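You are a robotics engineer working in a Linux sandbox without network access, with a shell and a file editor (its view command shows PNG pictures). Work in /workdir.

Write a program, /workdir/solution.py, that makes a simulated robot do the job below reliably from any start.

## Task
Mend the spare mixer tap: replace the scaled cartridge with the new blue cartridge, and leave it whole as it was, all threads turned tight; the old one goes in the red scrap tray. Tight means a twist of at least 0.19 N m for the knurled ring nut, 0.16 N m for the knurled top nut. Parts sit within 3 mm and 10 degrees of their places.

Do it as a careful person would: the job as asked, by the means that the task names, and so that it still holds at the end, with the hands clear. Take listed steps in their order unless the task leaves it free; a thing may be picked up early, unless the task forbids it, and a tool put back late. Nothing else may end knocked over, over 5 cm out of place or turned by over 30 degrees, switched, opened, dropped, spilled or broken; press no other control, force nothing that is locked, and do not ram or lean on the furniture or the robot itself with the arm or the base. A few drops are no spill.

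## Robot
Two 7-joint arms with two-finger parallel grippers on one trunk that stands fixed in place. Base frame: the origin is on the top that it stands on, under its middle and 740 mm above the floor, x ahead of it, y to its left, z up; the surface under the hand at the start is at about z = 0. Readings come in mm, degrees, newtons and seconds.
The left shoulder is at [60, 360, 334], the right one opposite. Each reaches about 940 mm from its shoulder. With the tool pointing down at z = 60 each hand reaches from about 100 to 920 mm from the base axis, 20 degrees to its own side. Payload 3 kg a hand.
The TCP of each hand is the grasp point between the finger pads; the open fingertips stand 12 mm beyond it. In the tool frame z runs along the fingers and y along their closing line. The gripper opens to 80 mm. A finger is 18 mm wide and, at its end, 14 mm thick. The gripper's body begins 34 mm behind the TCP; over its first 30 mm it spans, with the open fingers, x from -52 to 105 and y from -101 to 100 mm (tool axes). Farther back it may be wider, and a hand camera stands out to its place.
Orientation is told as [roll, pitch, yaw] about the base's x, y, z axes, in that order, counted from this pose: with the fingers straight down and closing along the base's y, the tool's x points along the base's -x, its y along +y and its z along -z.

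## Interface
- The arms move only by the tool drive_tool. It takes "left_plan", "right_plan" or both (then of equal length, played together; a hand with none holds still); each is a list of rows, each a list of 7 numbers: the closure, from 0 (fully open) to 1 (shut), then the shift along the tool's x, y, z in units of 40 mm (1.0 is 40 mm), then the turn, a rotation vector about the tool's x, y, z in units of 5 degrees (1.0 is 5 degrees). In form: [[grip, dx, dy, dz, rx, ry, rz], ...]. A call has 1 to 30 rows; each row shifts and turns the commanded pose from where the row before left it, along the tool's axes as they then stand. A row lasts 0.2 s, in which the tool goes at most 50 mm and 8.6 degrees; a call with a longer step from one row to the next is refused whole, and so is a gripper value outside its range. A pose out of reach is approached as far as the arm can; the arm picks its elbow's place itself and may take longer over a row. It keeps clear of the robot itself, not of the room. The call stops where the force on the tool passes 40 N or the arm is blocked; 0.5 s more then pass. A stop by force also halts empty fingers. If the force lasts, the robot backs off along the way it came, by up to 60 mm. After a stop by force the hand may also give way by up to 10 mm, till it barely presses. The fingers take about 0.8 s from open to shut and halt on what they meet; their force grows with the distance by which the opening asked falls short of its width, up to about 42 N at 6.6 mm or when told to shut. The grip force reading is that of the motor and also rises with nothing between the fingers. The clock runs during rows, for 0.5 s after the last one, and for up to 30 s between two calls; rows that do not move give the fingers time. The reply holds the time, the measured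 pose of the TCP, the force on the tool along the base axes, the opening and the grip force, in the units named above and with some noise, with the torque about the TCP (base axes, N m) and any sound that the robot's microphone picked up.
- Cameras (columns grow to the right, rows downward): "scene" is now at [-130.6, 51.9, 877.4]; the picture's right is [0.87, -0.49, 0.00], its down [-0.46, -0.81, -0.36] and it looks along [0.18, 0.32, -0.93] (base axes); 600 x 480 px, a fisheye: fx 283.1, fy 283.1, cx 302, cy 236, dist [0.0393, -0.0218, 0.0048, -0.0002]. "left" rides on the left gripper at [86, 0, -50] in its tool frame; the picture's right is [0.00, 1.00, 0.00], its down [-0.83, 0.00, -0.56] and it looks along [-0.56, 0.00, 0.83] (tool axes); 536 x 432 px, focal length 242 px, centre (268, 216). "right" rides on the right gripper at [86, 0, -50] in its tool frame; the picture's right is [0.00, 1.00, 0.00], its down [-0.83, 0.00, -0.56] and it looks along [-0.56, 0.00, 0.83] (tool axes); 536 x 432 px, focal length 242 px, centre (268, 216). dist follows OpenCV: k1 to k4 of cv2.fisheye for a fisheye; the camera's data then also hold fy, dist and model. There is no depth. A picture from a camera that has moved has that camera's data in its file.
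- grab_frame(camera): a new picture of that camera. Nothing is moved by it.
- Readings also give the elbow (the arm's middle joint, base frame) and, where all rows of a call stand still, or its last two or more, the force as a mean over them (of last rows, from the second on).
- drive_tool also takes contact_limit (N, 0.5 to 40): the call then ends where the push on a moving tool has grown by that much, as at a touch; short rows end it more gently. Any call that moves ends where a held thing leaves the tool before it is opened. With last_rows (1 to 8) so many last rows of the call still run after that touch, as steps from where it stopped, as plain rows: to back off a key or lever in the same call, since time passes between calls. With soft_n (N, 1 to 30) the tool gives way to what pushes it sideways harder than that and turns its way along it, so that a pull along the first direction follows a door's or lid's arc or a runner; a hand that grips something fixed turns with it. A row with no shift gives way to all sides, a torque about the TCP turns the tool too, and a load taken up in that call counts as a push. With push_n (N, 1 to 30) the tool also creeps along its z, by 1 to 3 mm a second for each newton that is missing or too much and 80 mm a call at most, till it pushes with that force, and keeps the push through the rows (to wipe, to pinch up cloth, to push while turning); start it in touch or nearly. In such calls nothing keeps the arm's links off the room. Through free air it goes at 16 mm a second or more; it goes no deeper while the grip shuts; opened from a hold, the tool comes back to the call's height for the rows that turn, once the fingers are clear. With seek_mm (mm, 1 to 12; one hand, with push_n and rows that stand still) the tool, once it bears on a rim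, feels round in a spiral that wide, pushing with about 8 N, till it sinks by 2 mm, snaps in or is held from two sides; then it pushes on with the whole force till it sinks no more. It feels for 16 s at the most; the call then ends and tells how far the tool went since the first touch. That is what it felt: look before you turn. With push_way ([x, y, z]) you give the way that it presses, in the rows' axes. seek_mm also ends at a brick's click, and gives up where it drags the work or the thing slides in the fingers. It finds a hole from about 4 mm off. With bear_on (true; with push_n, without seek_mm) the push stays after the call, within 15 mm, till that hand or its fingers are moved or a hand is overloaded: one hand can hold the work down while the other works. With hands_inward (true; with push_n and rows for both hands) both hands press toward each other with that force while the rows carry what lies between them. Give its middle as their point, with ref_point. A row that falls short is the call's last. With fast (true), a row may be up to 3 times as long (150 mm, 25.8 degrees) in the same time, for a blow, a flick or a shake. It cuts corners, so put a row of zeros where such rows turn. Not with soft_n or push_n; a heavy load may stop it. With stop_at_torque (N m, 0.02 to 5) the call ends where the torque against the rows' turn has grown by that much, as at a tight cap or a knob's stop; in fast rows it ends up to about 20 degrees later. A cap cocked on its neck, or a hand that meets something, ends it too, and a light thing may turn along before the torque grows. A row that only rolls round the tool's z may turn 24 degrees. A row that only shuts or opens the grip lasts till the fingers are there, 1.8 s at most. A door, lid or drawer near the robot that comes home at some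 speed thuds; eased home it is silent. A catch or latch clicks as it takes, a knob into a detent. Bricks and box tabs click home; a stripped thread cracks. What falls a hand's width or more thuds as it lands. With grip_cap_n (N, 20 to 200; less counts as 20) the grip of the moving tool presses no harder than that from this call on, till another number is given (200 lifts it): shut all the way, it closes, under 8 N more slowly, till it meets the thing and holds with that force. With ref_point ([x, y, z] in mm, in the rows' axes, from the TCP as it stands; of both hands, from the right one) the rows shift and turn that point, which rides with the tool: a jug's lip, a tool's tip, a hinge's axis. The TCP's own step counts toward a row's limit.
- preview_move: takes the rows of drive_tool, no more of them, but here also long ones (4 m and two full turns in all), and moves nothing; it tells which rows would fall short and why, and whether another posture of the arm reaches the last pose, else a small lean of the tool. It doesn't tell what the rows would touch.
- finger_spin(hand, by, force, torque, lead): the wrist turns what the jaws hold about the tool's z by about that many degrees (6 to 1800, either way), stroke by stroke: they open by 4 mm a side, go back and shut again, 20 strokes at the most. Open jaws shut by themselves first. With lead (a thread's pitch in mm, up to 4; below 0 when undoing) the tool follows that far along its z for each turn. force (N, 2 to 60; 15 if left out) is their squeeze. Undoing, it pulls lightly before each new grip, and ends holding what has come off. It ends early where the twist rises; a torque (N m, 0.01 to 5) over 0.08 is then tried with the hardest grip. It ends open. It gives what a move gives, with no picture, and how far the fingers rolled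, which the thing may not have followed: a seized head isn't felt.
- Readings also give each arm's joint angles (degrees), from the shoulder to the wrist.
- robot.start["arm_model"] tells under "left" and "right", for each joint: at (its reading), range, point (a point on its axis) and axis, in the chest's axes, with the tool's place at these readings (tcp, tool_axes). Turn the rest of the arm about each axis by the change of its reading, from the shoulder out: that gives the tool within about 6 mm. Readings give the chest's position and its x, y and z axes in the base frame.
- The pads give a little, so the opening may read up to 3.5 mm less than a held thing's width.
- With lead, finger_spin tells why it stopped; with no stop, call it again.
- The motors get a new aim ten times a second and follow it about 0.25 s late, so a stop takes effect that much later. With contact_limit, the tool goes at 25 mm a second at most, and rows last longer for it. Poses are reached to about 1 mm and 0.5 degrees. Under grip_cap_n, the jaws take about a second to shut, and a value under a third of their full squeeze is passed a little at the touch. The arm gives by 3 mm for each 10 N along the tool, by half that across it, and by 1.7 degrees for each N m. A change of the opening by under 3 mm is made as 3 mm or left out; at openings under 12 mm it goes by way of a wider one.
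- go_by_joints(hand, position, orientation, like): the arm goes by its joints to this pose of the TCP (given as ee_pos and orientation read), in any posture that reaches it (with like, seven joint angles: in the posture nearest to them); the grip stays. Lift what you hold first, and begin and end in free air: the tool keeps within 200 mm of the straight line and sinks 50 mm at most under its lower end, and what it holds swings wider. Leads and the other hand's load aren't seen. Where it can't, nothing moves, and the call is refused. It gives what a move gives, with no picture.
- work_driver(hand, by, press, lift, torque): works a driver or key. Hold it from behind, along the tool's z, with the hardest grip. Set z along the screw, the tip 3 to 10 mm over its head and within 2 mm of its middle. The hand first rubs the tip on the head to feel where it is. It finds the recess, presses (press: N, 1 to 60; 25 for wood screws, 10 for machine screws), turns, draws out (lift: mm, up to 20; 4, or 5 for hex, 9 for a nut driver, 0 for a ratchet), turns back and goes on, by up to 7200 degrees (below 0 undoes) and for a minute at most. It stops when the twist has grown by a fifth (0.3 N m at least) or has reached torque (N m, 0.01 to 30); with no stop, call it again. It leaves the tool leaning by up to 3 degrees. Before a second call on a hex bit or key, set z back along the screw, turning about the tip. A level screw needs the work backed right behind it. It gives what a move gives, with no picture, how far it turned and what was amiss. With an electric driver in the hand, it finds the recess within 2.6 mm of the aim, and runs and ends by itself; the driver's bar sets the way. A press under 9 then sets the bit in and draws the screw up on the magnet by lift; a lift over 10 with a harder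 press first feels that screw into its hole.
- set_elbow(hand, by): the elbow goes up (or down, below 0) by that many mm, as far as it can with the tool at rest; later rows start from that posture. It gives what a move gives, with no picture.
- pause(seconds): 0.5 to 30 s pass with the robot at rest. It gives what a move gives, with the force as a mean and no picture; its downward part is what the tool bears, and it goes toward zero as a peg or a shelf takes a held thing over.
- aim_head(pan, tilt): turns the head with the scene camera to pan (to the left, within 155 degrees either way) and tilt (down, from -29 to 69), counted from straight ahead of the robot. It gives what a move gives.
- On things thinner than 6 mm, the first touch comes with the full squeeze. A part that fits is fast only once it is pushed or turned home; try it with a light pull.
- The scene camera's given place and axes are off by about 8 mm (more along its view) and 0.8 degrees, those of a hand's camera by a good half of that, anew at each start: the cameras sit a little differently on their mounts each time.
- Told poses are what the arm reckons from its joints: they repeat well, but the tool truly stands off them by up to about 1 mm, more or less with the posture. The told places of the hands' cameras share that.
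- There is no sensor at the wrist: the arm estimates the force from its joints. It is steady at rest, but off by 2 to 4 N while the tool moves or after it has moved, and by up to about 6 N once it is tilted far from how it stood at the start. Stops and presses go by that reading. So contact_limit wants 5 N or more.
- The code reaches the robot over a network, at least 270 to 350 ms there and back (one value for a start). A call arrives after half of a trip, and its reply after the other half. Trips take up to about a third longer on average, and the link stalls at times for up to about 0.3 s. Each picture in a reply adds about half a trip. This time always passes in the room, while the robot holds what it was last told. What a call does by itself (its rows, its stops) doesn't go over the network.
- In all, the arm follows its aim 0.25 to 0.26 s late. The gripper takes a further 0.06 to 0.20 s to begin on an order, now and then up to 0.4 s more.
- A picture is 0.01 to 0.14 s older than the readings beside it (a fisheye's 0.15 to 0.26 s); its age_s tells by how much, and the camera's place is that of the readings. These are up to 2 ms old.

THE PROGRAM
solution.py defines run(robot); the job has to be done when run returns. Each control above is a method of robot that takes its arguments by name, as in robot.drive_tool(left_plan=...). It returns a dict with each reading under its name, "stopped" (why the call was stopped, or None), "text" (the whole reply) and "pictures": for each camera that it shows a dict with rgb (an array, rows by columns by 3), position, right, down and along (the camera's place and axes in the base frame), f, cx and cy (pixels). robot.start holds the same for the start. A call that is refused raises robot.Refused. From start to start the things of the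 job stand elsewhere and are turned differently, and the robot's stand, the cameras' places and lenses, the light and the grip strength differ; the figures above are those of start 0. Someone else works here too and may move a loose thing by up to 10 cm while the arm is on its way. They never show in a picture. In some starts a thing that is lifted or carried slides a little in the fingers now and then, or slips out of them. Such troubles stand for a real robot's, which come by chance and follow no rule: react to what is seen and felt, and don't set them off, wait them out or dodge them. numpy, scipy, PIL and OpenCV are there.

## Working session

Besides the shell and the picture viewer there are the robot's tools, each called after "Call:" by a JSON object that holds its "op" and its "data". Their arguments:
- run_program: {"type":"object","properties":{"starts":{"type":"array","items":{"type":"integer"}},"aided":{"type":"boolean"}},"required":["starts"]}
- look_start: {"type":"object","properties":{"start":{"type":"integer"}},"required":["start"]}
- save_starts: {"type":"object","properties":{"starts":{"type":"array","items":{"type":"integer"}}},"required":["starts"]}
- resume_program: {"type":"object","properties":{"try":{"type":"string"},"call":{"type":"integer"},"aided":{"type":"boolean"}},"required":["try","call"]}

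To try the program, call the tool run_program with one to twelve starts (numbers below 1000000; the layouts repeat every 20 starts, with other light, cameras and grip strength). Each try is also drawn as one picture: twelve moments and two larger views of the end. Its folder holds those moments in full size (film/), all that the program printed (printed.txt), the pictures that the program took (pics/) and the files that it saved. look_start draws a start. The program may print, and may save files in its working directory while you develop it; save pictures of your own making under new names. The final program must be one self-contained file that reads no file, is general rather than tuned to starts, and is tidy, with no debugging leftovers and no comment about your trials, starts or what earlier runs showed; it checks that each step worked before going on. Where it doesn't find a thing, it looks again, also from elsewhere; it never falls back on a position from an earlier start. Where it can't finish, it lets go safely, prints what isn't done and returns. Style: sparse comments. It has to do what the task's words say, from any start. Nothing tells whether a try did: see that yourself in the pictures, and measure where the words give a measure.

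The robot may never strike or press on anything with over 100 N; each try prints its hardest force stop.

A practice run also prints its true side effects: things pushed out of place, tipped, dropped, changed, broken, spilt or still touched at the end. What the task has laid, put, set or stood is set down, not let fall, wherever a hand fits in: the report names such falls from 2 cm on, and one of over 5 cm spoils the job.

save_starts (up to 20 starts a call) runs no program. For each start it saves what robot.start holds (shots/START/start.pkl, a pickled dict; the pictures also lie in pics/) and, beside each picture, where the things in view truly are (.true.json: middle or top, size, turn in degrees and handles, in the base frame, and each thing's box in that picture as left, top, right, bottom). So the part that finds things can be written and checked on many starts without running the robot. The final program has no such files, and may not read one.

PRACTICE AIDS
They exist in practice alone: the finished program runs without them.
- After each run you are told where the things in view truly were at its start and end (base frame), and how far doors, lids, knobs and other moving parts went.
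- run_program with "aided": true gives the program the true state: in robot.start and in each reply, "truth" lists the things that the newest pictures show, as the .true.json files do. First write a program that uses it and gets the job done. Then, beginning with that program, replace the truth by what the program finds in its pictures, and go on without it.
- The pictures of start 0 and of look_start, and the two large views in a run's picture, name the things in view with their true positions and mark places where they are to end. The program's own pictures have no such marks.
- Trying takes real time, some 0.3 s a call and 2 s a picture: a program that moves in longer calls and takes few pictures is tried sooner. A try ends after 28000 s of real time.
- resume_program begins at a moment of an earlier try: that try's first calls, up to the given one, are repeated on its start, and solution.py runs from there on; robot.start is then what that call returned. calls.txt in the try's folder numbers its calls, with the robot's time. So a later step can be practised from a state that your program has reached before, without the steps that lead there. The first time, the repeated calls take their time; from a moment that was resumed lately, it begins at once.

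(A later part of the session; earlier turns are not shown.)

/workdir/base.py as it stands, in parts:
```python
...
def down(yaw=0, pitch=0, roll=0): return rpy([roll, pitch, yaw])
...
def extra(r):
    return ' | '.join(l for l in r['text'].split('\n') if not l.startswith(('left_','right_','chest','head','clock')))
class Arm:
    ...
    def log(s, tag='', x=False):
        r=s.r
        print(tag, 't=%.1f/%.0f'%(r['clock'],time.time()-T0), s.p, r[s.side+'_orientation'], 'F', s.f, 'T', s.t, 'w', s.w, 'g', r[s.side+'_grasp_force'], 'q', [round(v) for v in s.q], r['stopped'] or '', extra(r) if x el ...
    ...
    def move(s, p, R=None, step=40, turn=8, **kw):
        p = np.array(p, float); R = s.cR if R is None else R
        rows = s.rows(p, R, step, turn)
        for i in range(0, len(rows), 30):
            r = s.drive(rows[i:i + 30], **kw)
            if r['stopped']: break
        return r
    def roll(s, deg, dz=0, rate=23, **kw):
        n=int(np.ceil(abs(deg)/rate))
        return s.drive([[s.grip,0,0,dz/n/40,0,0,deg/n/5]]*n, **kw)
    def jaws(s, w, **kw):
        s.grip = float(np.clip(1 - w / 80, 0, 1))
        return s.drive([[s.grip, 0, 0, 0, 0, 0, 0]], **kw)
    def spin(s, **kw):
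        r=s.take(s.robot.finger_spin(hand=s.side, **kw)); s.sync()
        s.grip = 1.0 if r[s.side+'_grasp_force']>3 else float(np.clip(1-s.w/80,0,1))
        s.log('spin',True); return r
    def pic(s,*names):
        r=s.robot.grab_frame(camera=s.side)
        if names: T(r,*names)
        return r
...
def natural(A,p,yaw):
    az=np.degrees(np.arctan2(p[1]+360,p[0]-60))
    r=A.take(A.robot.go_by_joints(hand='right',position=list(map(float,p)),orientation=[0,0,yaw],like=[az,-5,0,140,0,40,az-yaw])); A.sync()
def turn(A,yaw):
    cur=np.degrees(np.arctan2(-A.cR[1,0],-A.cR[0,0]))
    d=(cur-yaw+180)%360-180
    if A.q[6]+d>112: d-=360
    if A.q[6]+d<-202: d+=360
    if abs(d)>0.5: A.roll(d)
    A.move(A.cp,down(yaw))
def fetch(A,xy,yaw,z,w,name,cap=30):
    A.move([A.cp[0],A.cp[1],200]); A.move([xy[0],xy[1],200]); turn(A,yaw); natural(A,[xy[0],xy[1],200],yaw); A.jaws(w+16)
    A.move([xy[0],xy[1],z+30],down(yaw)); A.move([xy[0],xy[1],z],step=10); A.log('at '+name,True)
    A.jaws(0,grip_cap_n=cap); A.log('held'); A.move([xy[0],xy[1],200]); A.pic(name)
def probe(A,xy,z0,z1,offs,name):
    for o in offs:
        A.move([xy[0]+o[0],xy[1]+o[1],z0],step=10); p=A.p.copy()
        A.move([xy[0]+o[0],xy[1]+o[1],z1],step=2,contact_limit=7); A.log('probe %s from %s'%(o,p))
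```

Call:
{"op": "resume_program", "data": {"try": "009_start1", "call": 240, "aided": true}}

```text
start 1: the program ran to its end; ended at 451 s after 20 calls; force stops 1, the hardest at 40 N; side effects: mend nut is still touched; picture: runs/010_start1/film.png
truly, at the start (base frame, mm): blue cartridge middle [155.0, 164.0, 36.0], turned 70.0 degrees; loose chrome lever middle [282.0, 85.0, 125.0], turned -90.0 degrees; chrome dome middle [282.0, 45.0, 103.0], turned -90.0 degrees; knurled top nut middle [282.0, 45.0, 141.0], turned -90.0 degrees; mend scrap top [282.0, 285.0, 4.0], turned -90.0 degrees; vent tube middle [462.0, -93.0, 51.0], turned 90.0 degrees; tap leaflet middle [529.0, 230.0, 133.0], turned -97.0 degrees; vent tube middle [462.0, -155.0, 51.0], turned 90.0 degrees; vent tube middle [462.0, -217.0, 51.0], turned 90.0 degrees; vent stand middle [462.0, -155.0, 23.0], turned -90.0 degrees; green baby bottle middle [357.0, -100.0, 55.0], turned -70.0 degrees; red scrap tray middle [282.0, 285.0, 13.0], turned -90.0 degrees; yellow baby bottle middle [357.0, -183.0, 55.0], turned -50.0 degrees
truly, at the end (base frame, mm): blue cartridge middle [281.0, 45.0, 107.0], turned -90.0 degrees; loose chrome lever middle [114.0, -4.0, 8.0], turned -86.0 degrees; knurled ring nut middle [282.0, 45.0, 104.0], turned -167.0 degrees; chrome dome middle [181.0, 10.0, 14.0], turned -90.0 degrees; knurled top nut middle [180.0, -60.0, 8.0], turned -101.0 degrees; scaled cartridge middle [381.0, 172.0, 36.0], turned 173.0 degrees; mend scrap top [282.0, 285.0, 4.0], turned -90.0 degrees; yellow hood middle [247.0, -93.0, 23.0], turned 90.0 degrees; green baby bottle middle [357.0, -100.0, 55.0], turned -70.0 degrees; vent tube middle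 [462.0, -93.0, 51.0], turned 90.0 degrees; pink collar middle [247.0, -171.0, 10.0], turned 90.0 degrees; red scrap tray middle [282.0, 285.0, 13.0], turned -90.0 degrees; vent stand middle [462.0, -155.0, 23.0], turned -90.0 degrees; tap leaflet middle [529.0, 230.0, 133.0], turned -97.0 degrees; teat middle [247.0, -249.0, 19.0], turned 90.0 degrees; green hood middle [247.0, -327.0, 23.0], turned 90.0 degrees
low a turn about the tool's z of: [140.0, -230.0] | stops so far: 2, the hardest at 40 N
step t=441.3/125 [281.3  44.3 111.5] [-0.2, -0.4, 45.7] F [-0.6 -0.4 -0.1] T [-0.04 -0.18 -0.04] w 46.3 g 32.9 q [72, 10, -10, 145, 4, 25, 13]  right joints allow a turn about the tool's z of: [110.0, -230.0] | stops so far: 2, the hardest at 40 N
step t=442.4/126 [281.2  44.4 111.5] [-0.2, -0.4, 43.7] F [-0.5 -0.3  0.5] T [-0.03 -0.14 -0.1 ] w 46.3 g 32.7 q [73, 10, -11, 145, 4, 25, 15]  right joints allow a turn about the tool's z of: [110.0, -230.0] | stops so far: 2, the hardest at 40 N
step t=443.6/129 [281.2  44.4 111.5] [-0.2, -0.4, 41.8] F [-0.4 -0.4  0.1] T [-0.03 -0.1  -0.06] w 46.3 g 32.6 q [73, 10, -11, 145, 4, 25, 17]  right joints allow a turn about the tool's z of: [140.0, -270.0] | stops so far: 2, the hardest at 40 N
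step t=444.7/131 [281.2  44.4 111.5] [-0.2, -0.4, 40.0] F [-0.4 -0.6  0. ] T [-0.03 -0.05  0.03] w 46.3 g 33.0 q [73, 10, -11, 145, 4, 25, 19]  right joints allow a turn about the tool's z of: [140.0, -240.0] | stops so far: 2, the hardest at 40 N
step t=445.8/132 [281.2  44.5 111.4] [-0.2, -0.4, 37.9] F [ 0.  -0.2  0.3] T [-0.02 -0.04  0.05] w 46.3 g 33.0 q [73, 10, -11, 145, 4, 25, 21]  right joints allow a turn about the tool's z of: [130.0, -240.0] | stops so far: 2, the hardest at 40 N
step t=446.9/133 [281.1  44.5 111.4] [-0.2, -0.4, 35.6] F [ 0.8  0.  -0.1] T [ 0.    0.02 -0.02] w 46.3 g 32.7 q [74, 10, -12, 145, 4, 25, 23]  right joints allow a turn about the tool's z of: [100.0, -240.0] | stops so far: 2, the hardest at 40 N
step t=448.1/135 [281.1  44.5 111.4] [-0.2, -0.4, 33.6] F [ 0.2 -0.3  0.5] T [ 0.04 -0.03  0.02] w 46.3 g 33.4 q [74, 10, -12, 145, 4, 25, 25]  right joints allow a turn about the tool's z of: [100.0, -240.0] | stops so far: 2, the hardest at 40 N
step t=449.2/137 [281.1  44.6 111.4] [-0.2, -0.4, 31.6] F [ 0.8 -0.6  0.5] T [0.11 0.02 0.03] w 46.3 g 33.1 q [74, 10, -12, 145, 4, 25, 27]  right joints allow a turn about the tool's z of: [130.0, -280.0] | stops so far: 2, the hardest at 40 N
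step t=450.4/138 [281.1  44.6 111.4] [-0.2, -0.4, 29.8] F [ 0.9 -0.6  0.6] T [0.12 0.08 0.1 ] w 46.3 g 33.1 q [74, 10, -12, 145, 4, 25, 29]  right joints allow a turn about the tool's z of: [130.0, -250.0] | stops so far: 2, the hardest at 40 N
     blue cartridge [281.0, 45.0, 107.0] [35.0, 38.0, 72.0] yaw -90.0 tilt 0 [71.0, 143.0]
     knurled ring nut [282.0, 45.0, 104.0] [45.0, 45.0, 15.0] yaw -167.0 tilt 0 [96.0, 111.0]
```

```bash
cd /workdir; cat runs/010*/printed.txt | sed 's/right joints allow[^|]*|//; s/stops so far[^|]*//' | grep -v coffee | cut -c1-260| head -c 6500; tail -1 runs/010*/calls.txt
```

```text
preload t=426.2/105 [282.3  44.4 112.9] [0.0, 0.1, 119.6] F [-0.2 -5.3  5.6] T [0.1  0.09 0.01] w 45.0 g 27.7 q [65, 10, -3, 145, 1, 25, -59]  
back t=428.2/107 [283.   45.5 112.3] [-0.1, 0.6, -162.4] F [ 0.9 -1.6  1.5] T [ 0.09  0.06 -0.09] w 46.3 g 33.1 q [52, 10, 8, 145, -4, 25, -133] stopped in row 6 (right hand): the force on the tool passed its limit at 40 N (the readings are from after the stop
     knurled ring nut [282.0, 45.0, 104.0] [45.0, 45.0, 15.0] yaw 1.0 tilt 0 [97.0, 112.0]
do t=433.8/115 [281.5  44.2 111.5] [-0.2, -0.4, 57.9] F [-1.  -0.5 -0.2] T [-0.13 -0.07  0.08] w 46.3 g 33.2 q [71, 10, -9, 145, 3, 25, 1] stopped in row 13 (right hand): the torque grew by the amount asked; the commanded pose is now the measured one  | stoppe
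     blue cartridge [281.0, 45.0, 107.0] [35.0, 38.0, 72.0] yaw -90.0 tilt 0 [71.0, 143.0]
     knurled ring nut [282.0, 45.0, 104.0] [45.0, 45.0, 15.0] yaw -139.0 tilt 0 [96.0, 111.0]
step t=435.5/118 [281.5  44.2 111.5] [-0.2, -0.4, 55.7] F [ 0.   0.4 -0.3] T [-0.13 -0.03  0.03] w 46.3 g 32.7 q [71, 10, -9, 145, 3, 25, 3]   
step t=436.7/119 [281.4  44.3 111.5] [-0.2, -0.4, 53.9] F [ 0.5  0.4 -0.7] T [-0.1  -0.05 -0.02] w 46.3 g 32.8 q [72, 10, -10, 145, 3, 25, 5]   
step t=437.8/121 [281.4  44.3 111.5] [-0.2, -0.4, 51.6] F [ 0.6  0.3 -0.3] T [-0.12  0.03 -0.01] w 46.3 g 32.3 q [72, 10, -10, 145, 3, 25, 7]   
step t=439.0/122 [281.3  44.3 111.5] [-0.2, -0.4, 49.8] F [ 0.6  0.3 -0.1] T [-0.12 -0.02 -0.03] w 46.3 g 32.8 q [72, 10, -10, 145, 3, 25, 9]   
step t=440.1/124 [281.3  44.3 111.5] [-0.2, -0.4, 47.7] F [-0.7  0.2  0. ] T [-0.07 -0.23  0.  ] w 46.3 g 33.0 q [72, 10, -10, 145, 4, 25, 11]   
step t=441.3/125 [281.3  44.3 111.5] [-0.2, -0.4, 45.7] F [-0.6 -0.4 -0.1] T [-0.04 -0.18 -0.04] w 46.3 g 32.9 q [72, 10, -10, 145, 4, 25, 13]   
step t=442.4/126 [281.2  44.4 111.5] [-0.2, -0.4, 43.7] F [-0.5 -0.3  0.5] T [-0.03 -0.14 -0.1 ] w 46.3 g 32.7 q [73, 10, -11, 145, 4, 25, 15]   
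step t=443.6/129 [281.2  44.4 111.5] [-0.2, -0.4, 41.8] F [-0.4 -0.4  0.1] T [-0.03 -0.1  -0.06] w 46.3 g 32.6 q [73, 10, -11, 145, 4, 25, 17]   
step t=444.7/131 [281.2  44.4 111.5] [-0.2, -0.4, 40.0] F [-0.4 -0.6  0. ] T [-0.03 -0.05  0.03] w 46.3 g 33.0 q [73, 10, -11, 145, 4, 25, 19]   
step t=445.8/132 [281.2  44.5 111.4] [-0.2, -0.4, 37.9] F [ 0.  -0.2  0.3] T [-0.02 -0.04  0.05] w 46.3 g 33.0 q [73, 10, -11, 145, 4, 25, 21]   
step t=446.9/133 [281.1  44.5 111.4] [-0.2, -0.4, 35.6] F [ 0.8  0.  -0.1] T [ 0.    0.02 -0.02] w 46.3 g 32.7 q [74, 10, -12, 145, 4, 25, 23]   
step t=448.1/135 [281.1  44.5 111.4] [-0.2, -0.4, 33.6] F [ 0.2 -0.3  0.5] T [ 0.04 -0.03  0.02] w 46.3 g 33.4 q [74, 10, -12, 145, 4, 25, 25]   
step t=449.2/137 [281.1  44.6 111.4] [-0.2, -0.4, 31.6] F [ 0.8 -0.6  0.5] T [0.11 0.02 0.03] w 46.3 g 33.1 q [74, 10, -12, 145, 4, 25, 27]   
step t=450.4/138 [281.1  44.6 111.4] [-0.2, -0.4, 29.8] F [ 0.9 -0.6  0.6] T [0.12 0.08 0.1 ] w 46.3 g 33.1 q [74, 10, -12, 145, 4, 25, 29]   
     blue cartridge [281.0, 45.0, 107.0] [35.0, 38.0, 72.0] yaw -90.0 tilt 0 [71.0, 143.0]
     knurled ring nut [282.0, 45.0, 104.0] [45.0, 45.0, 15.0] yaw -167.0 tilt 0 [96.0, 111.0]
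260 450.8 s grab_frame
```

```bash
cd /workdir
cat > show.sh <<'E'
#!/bin/bash
cat runs/$1*/printed.txt | sed 's/right joints allow[^|]*|\?//; s/stops so far[^|]*//; s/stopped in row/row/g; s/(right hand)//g; s/the commanded pose[^|]*//g' | grep -v coffee | cut -c1-${2:-220}; tail -1 runs/$1*/calls.txt
E
chmod +x show.sh; cat > e8.py <<'E'
def run(robot):
    A = Arm(robot,'right')
    for k in range(6):
        A.jaws(56); A.move([282,45,111.8],down(np.degrees(np.arctan2(-A.cR[1,0],-A.cR[0,0])))); A.roll(-175-A.q[6]); A.jaws(0); A.log('grip')
        A.roll(264,dz=1.1,rate=12,stop_at_torque=0.25); A.log('do',True); st=A.r['stopped']; A.pic('ring','blue')
        if st: break
    for k in range(8):
        A.roll(2); A.log('step')
    A.pic('ring','blue')
E
cat base.py e8.py > solution.py
```

```text
(no output)
```

Call:
{"op": "resume_program", "data": {"try": "010_start1", "call": 260, "aided": true}}

```text
start 1: the program ran to its end; ended at 476 s after 15 calls; force stops 1, the hardest at 40 N; side effects: mend nut is still touched; picture: runs/011_start1/film.png
truly, at the start (base frame, mm): blue cartridge middle [155.0, 164.0, 36.0], turned 70.0 degrees; loose chrome lever middle [282.0, 85.0, 125.0], turned -90.0 degrees; chrome dome middle [282.0, 45.0, 103.0], turned -90.0 degrees; knurled top nut middle [282.0, 45.0, 141.0], turned -90.0 degrees; mend scrap top [282.0, 285.0, 4.0], turned -90.0 degrees; vent tube middle [462.0, -93.0, 51.0], turned 90.0 degrees; tap leaflet middle [529.0, 230.0, 133.0], turned -97.0 degrees; vent tube middle [462.0, -155.0, 51.0], turned 90.0 degrees; vent tube middle [462.0, -217.0, 51.0], turned 90.0 degrees; vent stand middle [462.0, -155.0, 23.0], turned -90.0 degrees; green baby bottle middle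 [357.0, -100.0, 55.0], turned -70.0 degrees; red scrap tray middle [282.0, 285.0, 13.0], turned -90.0 degrees; yellow baby bottle middle [357.0, -183.0, 55.0], turned -50.0 degrees
truly, at the end (base frame, mm): blue cartridge middle [281.0, 45.0, 107.0], turned -90.0 degrees; loose chrome lever middle [114.0, -4.0, 8.0], turned -86.0 degrees; knurled ring nut middle [282.0, 45.0, 102.0], turned -85.0 degrees; chrome dome middle [181.0, 10.0, 14.0], turned -90.0 degrees; knurled top nut middle [180.0, -60.0, 8.0], turned -101.0 degrees; scaled cartridge middle [381.0, 172.0, 36.0], turned 173.0 degrees; mend scrap top [282.0, 285.0, 4.0], turned -90.0 degrees; yellow hood middle [247.0, -93.0, 23.0], turned 90.0 degrees; green baby bottle middle [357.0, -100.0, 55.0], turned -70.0 degrees; vent tube middle [462.0, -93.0, 51.0], turned 90.0 degrees; pink collar middle [247.0, -171.0, 10.0], turned 90.0 degrees; yellow baby bottle middle [357.0, -183.0, 55.0], turned -50.0 degrees; red scrap tray middle [282.0, 285.0, 13.0], turned -90.0 degrees; vent stand middle [462.0, -155.0, 23.0], turned -90.0 degrees; tap leaflet middle [529.0, 230.0, 133.0], turned -97.0 degrees; teat middle [247.0, -249.0, 19.0], turned 90.0 degrees
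grip t=458.1/47 [282.1  45.1 111.4] [0.0, 0.0, -127.7] F [-0.5 -2.1  0.9] T [ 0.2   0.02 -0.08] w 46.3 g 27.0 q [45, 10, 15, 145, -6, 25, -166]  
do t=466.1/58 [282.   44.9 110.5] [0.1, 0.1, -30.2] F [0.1 1.  1.2] T [-0.07  0.05  0.08] w 46.3 g 26.9 q [81, 11, -18, 145, 8, 25, 86] stopped in row 22 (right hand): the torque grew by the amount asked; the commanded pose is now the measured one right joints allow a turn about the tool's z of: [70.0, -310.0] | stops so far: 2, the hardest at 40 N | stopped in row 22 (right hand): the torque grew by the amount asked; the commanded pose is now the measured one
     blue cartridge [281.0, 45.0, 107.0] [35.0, 38.0, 72.0] yaw -90.0 tilt 0 [71.0, 143.0]
     knurled ring nut [282.0, 45.0, 102.0] [45.0, 45.0, 15.0] yaw -69.0 tilt 0 [95.0, 110.0]
step t=467.8/61 [282.   45.  110.5] [0.1, 0.0, -31.8] F [ 1.1 -0.4  1. ] T [-0.01  0.14  0.1 ] w 46.3 g 27.4 q [81, 11, -18, 145, 8, 25, 87]  
step t=468.9/63 [282.   45.  110.5] [0.1, 0.0, -34.1] F [ 1.1 -0.6  1. ] T [0.01 0.12 0.05] w 46.3 g 27.7 q [81, 11, -19, 145, 8, 25, 90]  
step t=470.1/64 [282.   45.  110.5] [0.1, 0.0, -36.0] F [ 0.3 -0.2  0.6] T [-0.02  0.04 -0.03] w 46.3 g 27.6 q [81, 11, -19, 145, 8, 25, 91]  
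step t=471.1/66 [282.   45.  110.5] [0.1, 0.0, -38.0] F [-0.3  0.2  0. ] T [-0.06  0.09 -0.03] w 46.3 g 27.1 q [82, 11, -19, 145, 8, 25, 93]  
step t=472.2/68 [282.   45.  110.4] [0.1, 0.0, -40.0] F [ 0.3 -0.2  0.8] T [-0.01  0.12 -0.11] w 46.3 g 27.1 q [82, 11, -19, 145, 8, 25, 95]  
step t=473.4/69 [282.   45.  110.4] [0.1, 0.0, -42.0] F [ 0.5 -0.2  0.6] T [-0.02  0.07 -0.09] w 46.3 g 26.7 q [82, 11, -20, 145, 8, 25, 97]  
step t=474.5/70 [282.   45.  110.4] [0.1, 0.0, -44.0] F [0.5 0.2 0.4] T [-0.07  0.06 -0.07] w 46.3 g 26.8 q [82, 11, -20, 145, 9, 25, 99]  
step t=475.6/72 [282.   45.  110.4] [0.1, 0.0, -46.2] F [-0.2 -0.7  0.4] T [-0.03 -0.06 -0.05] w 46.3 g 27.2 q [83, 11, -20, 145, 9, 25, 101]  
     blue cartridge [281.0, 45.0, 107.0] [35.0, 38.0, 72.0] yaw -90.0 tilt 0 [71.0, 143.0]
     knurled ring nut [282.0, 45.0, 102.0] [45.0, 45.0, 15.0] yaw -85.0 tilt 0 [95.0, 110.0]
```

```bash
cd /workdir; ./show.sh 011 | head -24
```

```text
grip t=458.1/47 [282.1  45.1 111.4] [0.0, 0.0, -127.7] F [-0.5 -2.1  0.9] T [ 0.2   0.02 -0.08] w 46.3 g 27.0 q [45, 10, 15, 145, -6, 25, -166]  
do t=466.1/58 [282.   44.9 110.5] [0.1, 0.1, -30.2] F [0.1 1.  1.2] T [-0.07  0.05  0.08] w 46.3 g 26.9 q [81, 11, -18, 145, 8, 25, 86] row 22 : the torque grew by the amount asked; | row 22 : the torque grew by the amou
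     blue cartridge [281.0, 45.0, 107.0] [35.0, 38.0, 72.0] yaw -90.0 tilt 0 [71.0, 143.0]
     knurled ring nut [282.0, 45.0, 102.0] [45.0, 45.0, 15.0] yaw -69.0 tilt 0 [95.0, 110.0]
step t=467.8/61 [282.   45.  110.5] [0.1, 0.0, -31.8] F [ 1.1 -0.4  1. ] T [-0.01  0.14  0.1 ] w 46.3 g 27.4 q [81, 11, -18, 145, 8, 25, 87]  
step t=468.9/63 [282.   45.  110.5] [0.1, 0.0, -34.1] F [ 1.1 -0.6  1. ] T [0.01 0.12 0.05] w 46.3 g 27.7 q [81, 11, -19, 145, 8, 25, 90]  
step t=470.1/64 [282.   45.  110.5] [0.1, 0.0, -36.0] F [ 0.3 -0.2  0.6] T [-0.02  0.04 -0.03] w 46.3 g 27.6 q [81, 11, -19, 145, 8, 25, 91]  
step t=471.1/66 [282.   45.  110.5] [0.1, 0.0, -38.0] F [-0.3  0.2  0. ] T [-0.06  0.09 -0.03] w 46.3 g 27.1 q [82, 11, -19, 145, 8, 25, 93]  
step t=472.2/68 [282.   45.  110.4] [0.1, 0.0, -40.0] F [ 0.3 -0.2  0.8] T [-0.01  0.12 -0.11] w 46.3 g 27.1 q [82, 11, -19, 145, 8, 25, 95]  
step t=473.4/69 [282.   45.  110.4] [0.1, 0.0, -42.0] F [ 0.5 -0.2  0.6] T [-0.02  0.07 -0.09] w 46.3 g 26.7 q [82, 11, -20, 145, 8, 25, 97]  
step t=474.5/70 [282.   45.  110.4] [0.1, 0.0, -44.0] F [0.5 0.2 0.4] T [-0.07  0.06 -0.07] w 46.3 g 26.8 q [82, 11, -20, 145, 9, 25, 99]  
step t=475.6/72 [282.   45.  110.4] [0.1, 0.0, -46.2] F [-0.2 -0.7  0.4] T [-0.03 -0.06 -0.05] w 46.3 g 27.2 q [83, 11, -20, 145, 9, 25, 101]  
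     blue cartridge [281.0, 45.0, 107.0] [35.0, 38.0, 72.0] yaw -90.0 tilt 0 [71.0, 143.0]
     knurled ring nut [282.0, 45.0, 102.0] [45.0, 45.0, 15.0] yaw -85.0 tilt 0 [95.0, 110.0]
275 476.1 s grab_frame
```

```bash
cd /workdir; cat > e8.py <<'E'
def yawof(R): return np.degrees(np.arctan2(-R[1,0],-R[0,0]))
def run(robot):
    A = Arm(robot,'right')
    for k in range(2):
        A.jaws(56); A.move([282,45,111.8],down(yawof(A.cR))); A.roll(-175-A.q[6]); A.jaws(0,grip_cap_n=20); A.log('grip')
        A.roll(264,dz=1.1,rate=22); A.log('do',True); A.pic('knurled ring','blue')
    A.jaws(56); A.move([282,45,111.3],down(yawof(A.cR))); A.roll(-175-A.q[6]); A.jaws(0); A.log('grip')
    for k in range(26):
        A.roll(10); print(k, 'cmd-meas %.1f'%(yawof(A.cR)-yawof(A.R)), A.t, A.f, A.w, A.r['right_grasp_force'], extra(A.r)[40:][-90:] if 'sound' in A.r['text'] or 'crack' in A.r['text'] else '')
        if k%3==2: A.pic('knurled ring','blue')
E
cat base.py e8.py > solution.py
```

```text
(no output)
```

Call:
{"op": "resume_program", "data": {"try": "011_start1", "call": 275, "aided": true}}

```text
start 1: the program ran to its end; ended at 547 s after 50 calls; force stops 0; side effects: mend nut is still touched; picture: runs/012_start1/film.png
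truly, at the start (base frame, mm): blue cartridge middle [155.0, 164.0, 36.0], turned 70.0 degrees; loose chrome lever middle [282.0, 85.0, 125.0], turned -90.0 degrees; chrome dome middle [282.0, 45.0, 103.0], turned -90.0 degrees; knurled top nut middle [282.0, 45.0, 141.0], turned -90.0 degrees; mend scrap top [282.0, 285.0, 4.0], turned -90.0 degrees; vent tube middle [462.0, -93.0, 51.0], turned 90.0 degrees; tap leaflet middle [529.0, 230.0, 133.0], turned -97.0 degrees; vent tube middle [462.0, -155.0, 51.0], turned 90.0 degrees; vent tube middle [462.0, -217.0, 51.0], turned 90.0 degrees; vent stand middle [462.0, -155.0, 23.0], turned -90.0 degrees; green baby bottle middle [357.0, -100.0, 55.0], turned -70.0 degrees; red scrap tray middle [282.0, 285.0, 13.0], turned -90.0 degrees; yellow baby bottle middle [357.0, -183.0, 55.0], turned -50.0 degrees
truly, at the end (base frame, mm): blue cartridge middle [281.0, 45.0, 107.0], turned -90.0 degrees; loose chrome lever middle [114.0, -4.0, 8.0], turned -86.0 degrees; knurled ring nut middle [282.0, 45.0, 100.0], turned -2.0 degrees; chrome dome middle [181.0, 10.0, 14.0], turned -90.0 degrees; knurled top nut middle [180.0, -60.0, 8.0], turned -101.0 degrees; scaled cartridge middle [381.0, 172.0, 36.0], turned 173.0 degrees; mend scrap top [282.0, 285.0, 4.0], turned -90.0 degrees; yellow hood middle [247.0, -93.0, 23.0], turned 90.0 degrees; green baby bottle middle [357.0, -100.0, 55.0], turned -70.0 degrees; vent tube middle [462.0, -93.0, 51.0], turned 90.0 degrees; pink collar middle [247.0, -171.0, 10.0], turned 90.0 degrees; yellow baby bottle middle [357.0, -183.0, 55.0], turned -50.0 degrees; red scrap tray middle [282.0, 285.0, 13.0], turned -90.0 degrees; vent tube middle [462.0, -155.0, 51.0], turned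 90.0 degrees; vent stand middle [462.0, -155.0, 23.0], turned -90.0 degrees; tap leaflet middle [529.0, 230.0, 133.0], turned -97.0 degrees
, 107.0] [35.0, 38.0, 72.0] yaw -90.0 tilt 0 [71.0, 143.0]
     knurled ring nut [282.0, 45.0, 100.0] [45.0, 45.0, 15.0] yaw 51.0 tilt 0 [92.0, 107.0]
6 cmd-meas 0.1 [-0.09 -0.03 -0.01] [-0.1  1.3  0.1] 45.2 17.5 
7 cmd-meas 0.1 [-0.02  0.19  0.05] [ 2.9  0.7 -2.4] 45.2 17.4 
8 cmd-meas -0.0 [0.17 0.16 0.04] [ 0.5  0.2 -2.6] 45.2 17.5 
     blue cartridge [281.0, 45.0, 107.0] [35.0, 38.0, 72.0] yaw -90.0 tilt 0 [71.0, 143.0]
     knurled ring nut [282.0, 45.0, 100.0] [45.0, 45.0, 15.0] yaw 21.0 tilt 0 [92.0, 107.0]
9 cmd-meas -0.0 [ 0.08  0.17 -0.09] [ 1.6  1.4 -3.8] 45.2 18.0 
10 cmd-meas -0.7 [0.02 0.21 0.2 ] [ 0.8  3.  -2.5] 45.2 18.3 
11 cmd-meas -0.4 [0.08 0.14 0.32] [ 0.4  1.4 -0.4] 46.3 22.4 
     blue cartridge [281.0, 45.0, 107.0] [35.0, 38.0, 72.0] yaw -90.0 tilt 0 [71.0, 143.0]
     knurled ring nut [282.0, 45.0, 100.0] [45.0, 45.0, 15.0] yaw -2.0 tilt 0 [92.0, 107.0]
12 cmd-meas -0.3 [-0.04  0.05  0.2 ] [-1.1 -1.9  4.5] 46.5 19.1 
13 cmd-meas 0.4 [0.06 0.03 0.05] [-0.6 -1.4  0.5] 45.5 18.1 
14 cmd-meas -0.5 [0.11 0.07 0.41] [ 0.8 -1.   0. ] 46.3 21.2 
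     blue cartridge [281.0, 45.0, 107.0] [35.0, 38.0, 72.0] yaw -90.0 tilt 0 [71.0, 143.0]
     knurled ring nut [282.0, 45.0, 100.0] [45.0, 45.0, 15.0] yaw -2.0 tilt 0 [92.0, 107.0]
15 cmd-meas -0.3 [0.12 0.23 0.12] [ 0.4 -1.9  0. ] 46.5 19.0 
16 cmd-meas 0.1 [ 0.04  0.1  -0.1 ] [ 0.9  0.7 -0.6] 45.5 18.6 
17 cmd-meas -0.5 [0.03 0.2  0.3 ] [ 0.2 -0.3  0.3] 46.3 21.1 
     blue cartridge [281.0, 45.0, 107.0] [35.0, 38.0, 72.0] yaw -90.0 tilt 0 [71.0, 143.0]
     knurled ring nut [282.0, 45.0, 100.0] [45.0, 45.0, 15.0] yaw -2.0 tilt 0 [92.0, 107.0]
18 cmd-meas -0.3 [0.11 0.07 0.06] [ 0.8 -0.8  0.3] 46.5 19.3 
19 cmd-meas 0.2 [0.04 0.04 0.01] [ 0.  -0.6  1.6] 45.5 18.2 
20 cmd-meas -0.8 [0.2  0.14 0.33] [-0.5 -2.1  1.3] 46.3 20.6 
     blue cartridge [281.0, 45.0, 107.0] [35.0, 38.0, 72.0] yaw -90.0 tilt 0 [71.0, 143.0]
     knurled ring nut [282.0, 45.0, 100.0] [45.0, 45.0, 15.0] yaw -2.0 tilt 0 [92.0, 107.0]
21 cmd-meas -0.3 [0.29 0.28 0.17] [ 1.5 -2.2  0.6] 46.5 19.0 
22 cmd-meas 0.4 [0.08 0.1  0.05] [ 2.4 -0.2  3.4] 45.5 18.6 
23 cmd-meas -0.8 [-0.02  0.13  0.35] [0.6 0.6 0.8] 46.3 21.7 
     blue cartridge [281.0, 45.0, 107.0] [35.0, 38.0, 72.0] yaw -90.0 tilt 0 [71.0, 143.0]
     knurled ring nut [282.0, 45.0, 100.0] [45.0, 45.0, 15.0] yaw -2.0 tilt 0 [92.0, 107.0]
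24 cmd-meas -0.3 [-0.01  0.02  0.1 ] [-0.6  0.6  1.9] 46.5 19.5 
25 cmd-meas -0.0 [-0.08  0.06  0.06] [ 0.5 -0.3  0.8] 45.5 18.8
```

```bash
cd /workdir; ./show.sh 012 | head -32
```

```text
grip t=483.9/42 [281.9  44.7 111.6] [0.1, -0.1, -129.9] F [-0.2 -0.4 -0.4] T [-0.15  0.    0.04] w 46.5 g 19.0 q [46, 10, 15, 145, -6, 25, -164]  
do t=487.2/48 [282.6  44.9 110.7] [0.0, 0.0, -33.8] F [-0.6 -1.   1.5] T [-0.03  0.05 -0.03] w 46.5 g 19.5 q [79, 11, -17, 145, 7, 25, 90]   
     blue cartridge [281.0, 45.0, 107.0] [35.0, 38.0, 72.0] yaw -90.0 tilt 0 [71.0, 143.0]
     knurled ring nut [282.0, 45.0, 101.0] [45.0, 45.0, 15.0] yaw 12.0 tilt 0 [94.0, 109.0]
grip t=495.2/57 [281.8  44.8 111.9] [0.1, -0.1, -128.7] F [ 0.7 -1.   0.6] T [-0.03  0.29  0.04] w 46.3 g 18.8 q [44, 10, 16, 145, -7, 26, -165]  
do t=498.4/65 [282.2  44.8 110.6] [0.0, 0.1, -33.1] F [ 1.2  0.2 -0.5] T [-0.01  0.28  0.04] w 46.3 g 18.0 q [80, 11, -17, 145, 8, 25, 89]   
     blue cartridge [281.0, 45.0, 107.0] [35.0, 38.0, 72.0] yaw -90.0 tilt 0 [71.0, 143.0]
     knurled ring nut [282.0, 45.0, 100.0] [45.0, 45.0, 15.0] yaw 108.0 tilt 0 [93.0, 108.0]
grip t=506.4/74 [281.8  44.6 111. ] [-0.2, 0.0, -129.2] F [-0.6 -0.3  1.6] T [ 0.02  0.   -0.05] w 45.5 g 19.7 q [45, 10, 15, 145, -6, 25, -166]  
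0 cmd-meas -0.0 [-0.04  0.06  0.  ] [-0.3  0.3  0.6] 45.2 18.1 
1 cmd-meas 0.2 [ 0.12  0.16 -0.1 ] [-0.5 -0.2  0.4] 45.2 17.7 
2 cmd-meas 0.3 [ 0.21  0.14 -0.06] [ 0.2 -1.2  0.7] 45.2 17.9 
     blue cartridge [281.0, 45.0, 107.0] [35.0, 38.0, 72.0] yaw -90.0 tilt 0 [71.0, 143.0]
     knurled ring nut [282.0, 45.0, 100.0] [45.0, 45.0, 15.0] yaw 81.0 tilt 0 [93.0, 108.0]
3 cmd-meas 0.2 [-0.25  0.1  -0.02] [-0.1  1.9  1.7] 45.2 17.9 
4 cmd-meas 0.1 [-0.15  0.06 -0.01] [0.4 1.4 1.5] 45.2 18.3 
5 cmd-meas -0.0 [-0.07  0.04 -0.07] [-0.2  1.1  0.9] 45.2 18.4 
     blue cartridge [281.0, 45.0, 107.0] [35.0, 38.0, 72.0] yaw -90.0 tilt 0 [71.0, 143.0]
     knurled ring nut [282.0, 45.0, 100.0] [45.0, 45.0, 15.0] yaw 51.0 tilt 0 [92.0, 107.0]
6 cmd-meas 0.1 [-0.09 -0.03 -0.01] [-0.1  1.3  0.1] 45.2 17.5 
7 cmd-meas 0.1 [-0.02  0.19  0.05] [ 2.9  0.7 -2.4] 45.2 17.4 
8 cmd-meas -0.0 [0.17 0.16 0.04] [ 0.5  0.2 -2.6] 45.2 17.5 
     blue cartridge [281.0, 45.0, 107.0] [35.0, 38.0, 72.0] yaw -90.0 tilt 0 [71.0, 143.0]
     knurled ring nut [282.0, 45.0, 100.0] [45.0, 45.0, 15.0] yaw 21.0 tilt 0 [92.0, 107.0]
9 cmd-meas -0.0 [ 0.08  0.17 -0.09] [ 1.6  1.4 -3.8] 45.2 18.0 
10 cmd-meas -0.7 [0.02 0.21 0.2 ] [ 0.8  3.  -2.5] 45.2 18.3 
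11 cmd-meas -0.4 [0.08 0.14 0.32] [ 0.4  1.4 -0.4] 46.3 22.4 
     blue cartridge [281.0, 45.0, 107.0] [35.0, 38.0, 72.0] yaw -90.0 tilt 0 [71.0, 143.0]
     knurled ring nut [282.0, 45.0, 100.0] [45.0, 45.0, 15.0] yaw -2.0 tilt 0 [92.0, 107.0]
12 cmd-meas -0.3 [-0.04  0.05  0.2 ] [-1.1 -1.9  4.5] 46.5 19.1 
13 cmd-meas 0.4 [0.06 0.03 0.05] [-0.6 -1.4  0.5] 45.5 18.1 
14 cmd-meas -0.5 [0.11 0.07 0.41] [ 0.8 -1.   0. ] 46.3 21.2 
```

```bash
cd /workdir
tail -1 runs/012*/calls.txt; cat > e8.py <<'E'
def yawof(R): return np.degrees(np.arctan2(-R[1,0],-R[0,0]))
def run(robot):
    A = Arm(robot,'right')
    A.jaws(56); A.roll(-45-A.q[6]); A.jaws(0,grip_cap_n=200); A.log('grip')
    for k in range(12):
        A.roll(-0.6 if k<8 else -3); print(k, 'cmd-meas %.1f'%(yawof(A.cR)-yawof(A.R)), A.t[2], A.w)
    A.pic('knurled ring','blue')
    A.jaws(56)
    A.spin(by=120,force=20,torque=0.3,lead=1.5); A.pic('knurled ring','blue')
    A.spin(by=120,force=20,torque=0.6,lead=1.5); A.pic('knurled ring','blue')
    A.jaws(0,grip_cap_n=200)
    for k in range(12):
        A.roll(1.5); print(k, 'cmd-meas %.1f'%(yawof(A.cR)-yawof(A.R)), A.t[2], A.w, 'crack' in A.r['text'])
    A.pic('knurled ring','blue')
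E
cat base.py e8.py > solution.py
```

```text
325 546.9 s drive_tool
```

Call:
{"op": "resume_program", "data": {"try": "012_start1", "call": 325, "aided": true}}

```text
start 1: the program ran to its end; ended at 618 s after 35 calls; force stops 0; side effects: mend nut is still touched; picture: runs/013_start1/film.png
truly, at the start (base frame, mm): blue cartridge middle [155.0, 164.0, 36.0], turned 70.0 degrees; loose chrome lever middle [282.0, 85.0, 125.0], turned -90.0 degrees; chrome dome middle [282.0, 45.0, 103.0], turned -90.0 degrees; knurled top nut middle [282.0, 45.0, 141.0], turned -90.0 degrees; mend scrap top [282.0, 285.0, 4.0], turned -90.0 degrees; vent tube middle [462.0, -93.0, 51.0], turned 90.0 degrees; tap leaflet middle [529.0, 230.0, 133.0], turned -97.0 degrees; vent tube middle [462.0, -155.0, 51.0], turned 90.0 degrees; vent tube middle [462.0, -217.0, 51.0], turned 90.0 degrees; vent stand middle [462.0, -155.0, 23.0], turned -90.0 degrees; green baby bottle middle [357.0, -100.0, 55.0], turned -70.0 degrees; red scrap tray middle [282.0, 285.0, 13.0], turned -90.0 degrees; yellow baby bottle middle [357.0, -183.0, 55.0], turned -50.0 degrees
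truly, at the end (base frame, mm): blue cartridge middle [281.0, 45.0, 107.0], turned -90.0 degrees; loose chrome lever middle [114.0, -4.0, 8.0], turned -86.0 degrees; knurled ring nut middle [282.0, 45.0, 100.0], turned -2.0 degrees; chrome dome middle [181.0, 10.0, 14.0], turned -90.0 degrees; knurled top nut middle [180.0, -60.0, 8.0], turned -101.0 degrees; scaled cartridge middle [381.0, 172.0, 36.0], turned 173.0 degrees; mend scrap top [282.0, 285.0, 4.0], turned -90.0 degrees; yellow hood middle [247.0, -93.0, 23.0], turned 90.0 degrees; green baby bottle middle [357.0, -100.0, 55.0], turned -70.0 degrees; vent tube middle [462.0, -93.0, 51.0], turned 90.0 degrees; pink collar middle [247.0, -171.0, 10.0], turned 90.0 degrees; yellow baby bottle middle [357.0, -183.0, 55.0], turned -50.0 degrees; red scrap tray middle [282.0, 285.0, 13.0], turned -90.0 degrees; vent tube middle [462.0, -155.0, 51.0], turned 90.0 degrees; vent stand middle [462.0, -155.0, 23.0], turned -90.0 degrees; tap leaflet middle [529.0, 230.0, 133.0], turned -97.0 degrees
grip t=552.3/129 [282.   45.4 111.2] [0.0, 0.0, 100.7] F [-0.3  0.4  0.4] T [-0.04  0.04 -0.01] w 46.3 g 39.7 q [64, 10, -2, 145, 1, 25, -40]  
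0 cmd-meas 0.6 -0.24 46.3
1 cmd-meas 0.7 -0.33 46.3
2 cmd-meas 0.7 -0.34 46.3
3 cmd-meas 0.8 -0.35 46.3
4 cmd-meas 0.7 -0.36 46.3
5 cmd-meas 0.9 -0.32 46.3
6 cmd-meas 0.7 -0.35 46.3
7 cmd-meas 0.9 -0.35 46.3
8 cmd-meas 0.2 -0.07 46.3
9 cmd-meas 0.2 -0.01 46.3
10 cmd-meas 0.3 -0.01 46.3
11 cmd-meas 0.2 0.05 46.3
     blue cartridge [281.0, 45.0, 107.0] [35.0, 38.0, 72.0] yaw -90.0 tilt 0 [71.0, 143.0]
     knurled ring nut [282.0, 45.0, 100.0] [45.0, 45.0, 15.0] yaw 15.0 tilt 0 [92.0, 107.0]
spin t=581.7/174 [282.   45.9 111. ] [-0.1, 0.1, 88.0] F [ 0.4 -0.7  0. ] T [0.07 0.15 0.03] w 70.2 g 0.2 q [63, 10, -2, 145, 1, 25, -27] the twist at the wrist rose to the torque asked for stops so far: 2, the hardest at 40 N | fingers rolled: 21.0 | strokes: 2 | stopped: the twist at the wrist rose to the torque asked for
     blue cartridge [281.0, 45.0, 107.0] [35.0, 38.0, 72.0] yaw -90.0 tilt 0 [71.0, 143.0]
     knurled ring nut [282.0, 45.0, 100.0] [45.0, 45.0, 15.0] yaw -2.0 tilt 0 [92.0, 107.0]
spin t=601.4/198 [283.2  45.  112.4] [-0.1, -0.2, -35.2] F [-0.3 -0.5  1. ] T [0.06 0.15 0.02] w 68.6 g 0.1 q [58, 10, 3, 145, -2, 26, 98]  stops so far: 2, the hardest at 40 N | fingers rolled: 120.0 | strokes: 3
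     blue cartridge [281.0, 45.0, 107.0] [35.0, 38.0, 72.0] yaw -90.0 tilt 0 [71.0, 143.0]
     knurled ring nut [282.0, 45.0, 100.0] [45.0, 45.0, 15.0] yaw -2.0 tilt 0 [92.0, 107.0]
0 cmd-meas -1.6 0.86 45.5 False
1 cmd-meas -1.6 0.89 45.5 False
2 cmd-meas -1.2 0.79 45.8 False
3 cmd-meas -1.2 0.76 46.0 False
4 cmd-meas -0.9 0.69 46.0 False
5 cmd-meas -1.0 0.62 46.3 False
6 cmd-meas -0.9 0.63 46.3 False
7 cmd-meas -0.6 0.45 46.3 False
8 cmd-meas -0.9 0.47 46.3 False
9 cmd-meas -0.7 0.34 46.3 False
10 cmd-meas -0.4 0.25 46.0 False
11 cmd-meas -0.6 0.19 46.0 False
     blue cartridge [281.0, 45.0, 107.0] [35.0, 38.0, 72.0] yaw -90.0 tilt 0 [71.0, 143.0]
     knurled ring nut [282.0, 45.0, 100.0] [45.0, 45.0, 15.0] yaw -2.0 tilt 0 [92.0, 107.0]
```

```bash
cd /workdir; ./show.sh 013 400 | head -2
```

```text
grip t=552.3/129 [282.   45.4 111.2] [0.0, 0.0, 100.7] F [-0.3  0.4  0.4] T [-0.04  0.04 -0.01] w 46.3 g 39.7 q [64, 10, -2, 145, 1, 25, -40]  
0 cmd-meas 0.6 -0.24 46.3
```

```bash
cd /workdir
grep -n "lifted" runs/007*/printed.txt | head -1 | cut -c1-50; awk '$2>120 && $2<128' runs/007*/calls.txt; cat > e9.py <<'E'
def yawof(R): return np.degrees(np.arctan2(-R[1,0],-R[0,0]))
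def run(robot):
    A = Arm(robot,'right')
    A.move([282,45,170],down(90)); natural(A,[282,45,170],90)
    for o,yaw in (((2,0),90),((1,0),90),((0,1.2),90),((0,-1.2),90),((0,0),84),((0,0),87)):
        A.move([282+o[0],45+o[1],150],down(yaw),step=5); p=A.p.copy()
        A.move([282+o[0],45+o[1],124],step=2,contact_limit=7); A.log('probe %s %d from %s'%(o,yaw,p))
    A.move([282,45,150],down(90),step=5); A.move([282,45,124],step=2,contact_limit=7); A.log('in'); A.pic('lever','scaled')
    for d in (3,3,3,3,-12,-3,-3,-3,-3,12):
        A.roll(d); print('roll',d, 'cmd-meas %.1f'%(yawof(A.cR)-yawof(A.R)), A.t[2], yawof(A.R))
    A.jaws(54); A.move([282,45,170]); A.pic('lever','scaled')
    fetch(A,(180,-60),0,14.5,24,'top nut',cap=200)
    A.move([282,45,200]); turn(A,-130); A.move([282,45,170])
    probe(A,(282,45),163,148,[(3,0),(2,0),(1,0),(0,0)],'top'); A.pic('top nut','lever')
    for k in range(6):
        if k: A.jaws(34); A.move([282,45,max(148,A.cp[2])],down(yawof(A.cR))); A.roll(-175-A.q[6]); A.jaws(0); A.log('grip')
        A.roll(264,dz=0.75+(k==0),rate=22); A.log('do',True); A.pic('top nut','lever')
    A.jaws(34); A.roll(-100-A.q[6]); A.jaws(0)
    for k in range(14):
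        A.roll(3); print(k, 'cmd-meas %.1f'%(yawof(A.cR)-yawof(A.R)), A.t[2], A.w, 'crack' in A.r['text'])
    A.pic('top nut','lever')
E
cat base.py e9.py > solution.py
```

```text
41:lifted t=124.2/192 [282.   44.7 160. ] [-0.1, 0
67 121.2 s drive_tool
68 121.6 s grab_frame
69 124.2 s drive_tool
70 124.6 s grab_frame
71 126.4 s drive_tool
```

Call:
{"op": "resume_program", "data": {"try": "007_start1", "call": 70, "aided": true}}

```text
start 1: the program ran to its end; ended at 300 s after 104 calls; force stops 0; side effects: mend top is still touched; picture: runs/014_start1/film.png
truly, at the start (base frame, mm): blue cartridge middle [155.0, 164.0, 36.0], turned 70.0 degrees; loose chrome lever middle [282.0, 85.0, 125.0], turned -90.0 degrees; chrome dome middle [282.0, 45.0, 103.0], turned -90.0 degrees; knurled top nut middle [282.0, 45.0, 141.0], turned -90.0 degrees; mend scrap top [282.0, 285.0, 4.0], turned -90.0 degrees; vent tube middle [462.0, -93.0, 51.0], turned 90.0 degrees; tap leaflet middle [529.0, 230.0, 133.0], turned -97.0 degrees; vent tube middle [462.0, -155.0, 51.0], turned 90.0 degrees; vent tube middle [462.0, -217.0, 51.0], turned 90.0 degrees; vent stand middle [462.0, -155.0, 23.0], turned -90.0 degrees; green baby bottle middle [357.0, -100.0, 55.0], turned -70.0 degrees; red scrap tray middle [282.0, 285.0, 13.0], turned -90.0 degrees; yellow baby bottle middle [357.0, -183.0, 55.0], turned -50.0 degrees
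truly, at the end (base frame, mm): blue cartridge middle [155.0, 164.0, 36.0], turned 70.0 degrees; loose chrome lever middle [280.0, 84.0, 125.0], turned -88.0 degrees; chrome dome middle [282.0, 45.0, 103.0], turned -90.0 degrees; knurled top nut middle [282.0, 45.0, 141.0], turned 104.0 degrees; mend scrap top [282.0, 285.0, 4.0], turned -90.0 degrees; yellow hood middle [247.0, -93.0, 23.0], turned 90.0 degrees; pink collar middle [247.0, -171.0, 10.0], turned 90.0 degrees; red scrap tray middle [282.0, 285.0, 13.0], turned -90.0 degrees; vent stand middle [462.0, -155.0, 23.0], turned -90.0 degrees; tap leaflet middle [529.0, 230.0, 133.0], turned -97.0 degrees; teat middle [247.0, -249.0, 19.0], turned 90.0 degrees; green hood middle [247.0, -327.0, 23.0], turned 90.0 degrees; pan support middle [347.0, 600.0, 22.0], turned -70.0 degrees
turn about the tool's z of: [30.0, -300.0]
     loose chrome lever [280.0, 85.0, 123.0] [117.0, 38.0, 16.0] yaw -88.0 tilt 4 [111.0, 135.0]
     knurled top nut [282.0, 45.0, 142.0] [24.0, 24.0, 15.0] yaw 62.0 tilt 0 [135.0, 150.0]
grip t=251.9/322 [281.9  45.  148. ] [0.0, 0.0, -121.9] F [-0.8  0.9  0.3] T [ 0.02 -0.09 -0.01] w 22.6 g 40.0 q [22, 6, 38, 145, -7, 31, -172]  
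do t=255.2/331 [282.   45.  147.3] [-0.1, 0.1, -25.7] F [ 0.1 -1.1  1.9] T [ 0.    0.09 -0.04] w 22.6 g 40.6 q [40, 5, 21, 145, -3, 31, 89]  right joints allow a turn about the tool's z of: [30.0, -300.0]
     loose chrome lever [280.0, 84.0, 124.0] [117.0, 38.0, 16.0] yaw -88.0 tilt 2 [113.0, 134.0]
     knurled top nut [282.0, 45.0, 142.0] [24.0, 24.0, 15.0] yaw 158.0 tilt 0 [134.0, 149.0]
grip t=263.1/340 [282.1  45.2 147.7] [-0.3, -0.1, -121.5] F [-0.9  0.1  1.9] T [ 0.06  0.07 -0.07] w 22.9 g 39.6 q [27, 5, 34, 145, -5, 31, -174]  
do t=266.4/347 [281.9  45.1 147. ] [0.0, 0.2, -25.9] F [-2.9  0.3  3.1] T [-0.1  -0.2   0.04] w 22.9 g 40.0 q [43, 5, 18, 145, -2, 31, 89]  right joints allow a turn about the tool's z of: [30.0, -300.0]
     loose chrome lever [280.0, 84.0, 125.0] [117.0, 38.0, 16.0] yaw -88.0 tilt 1 [116.0, 133.0]
     knurled top nut [282.0, 45.0, 141.0] [24.0, 24.0, 15.0] yaw -107.0 tilt 0 [133.0, 148.0]
grip t=274.4/355 [282.2  45.2 146.6] [-0.1, -0.1, -122.0] F [-0.6  2.1  0.5] T [-0.15  0.03 -0.07] w 22.9 g 39.7 q [23, 6, 37, 145, -7, 31, -172]  
do t=277.8/362 [282.8  44.8 145.8] [-0.1, 0.3, -25.6] F [ 0.2 -1.6  1.5] T [ 0.01 -0.02  0.4 ] w 23.1 g 39.7 q [41, 5, 20, 145, -3, 31, 89]  right joints allow a turn about the tool's z of: [30.0, -300.0]
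     loose chrome lever [280.0, 84.0, 125.0] [117.0, 38.0, 16.0] yaw -88.0 tilt 0 [117.0, 133.0]
     knurled top nut [282.0, 45.0, 141.0] [24.0, 24.0, 15.0] yaw 105.0 tilt 0 [133.0, 148.0]
0 cmd-meas -0.7 0.31 22.9 False
1 cmd-meas -0.8 0.31 22.9 False
2 cmd-meas -0.6 0.2 22.9 False
3 cmd-meas -0.4 0.17 23.1 False
4 cmd-meas -0.4 0.22 23.1 False
5 cmd-meas -0.5 0.15 22.9 False
6 cmd-meas -0.4 0.13 22.9 False
7 cmd-meas -0.4 0.11 22.9 False
8 cmd-meas -0.4 0.14 22.6 False
9 cmd-meas -0.7 0.28 22.6 False
10 cmd-meas -0.7 0.32 22.6 False
11 cmd-meas -0.5 0.33 22.9 False
12 cmd-meas -0.5 0.26 22.9 False
13 cmd-meas -0.7 0.23 22.9 False
     loose chrome lever [280.0, 84.0, 125.0] [117.0, 38.0, 16.0] yaw -88.0 tilt 0 [117.0, 133.0]
     knurled top nut [282.0, 45.0, 141.0] [24.0, 24.0, 15.0] yaw 104.0 tilt 0 [133.0, 148.0]
```

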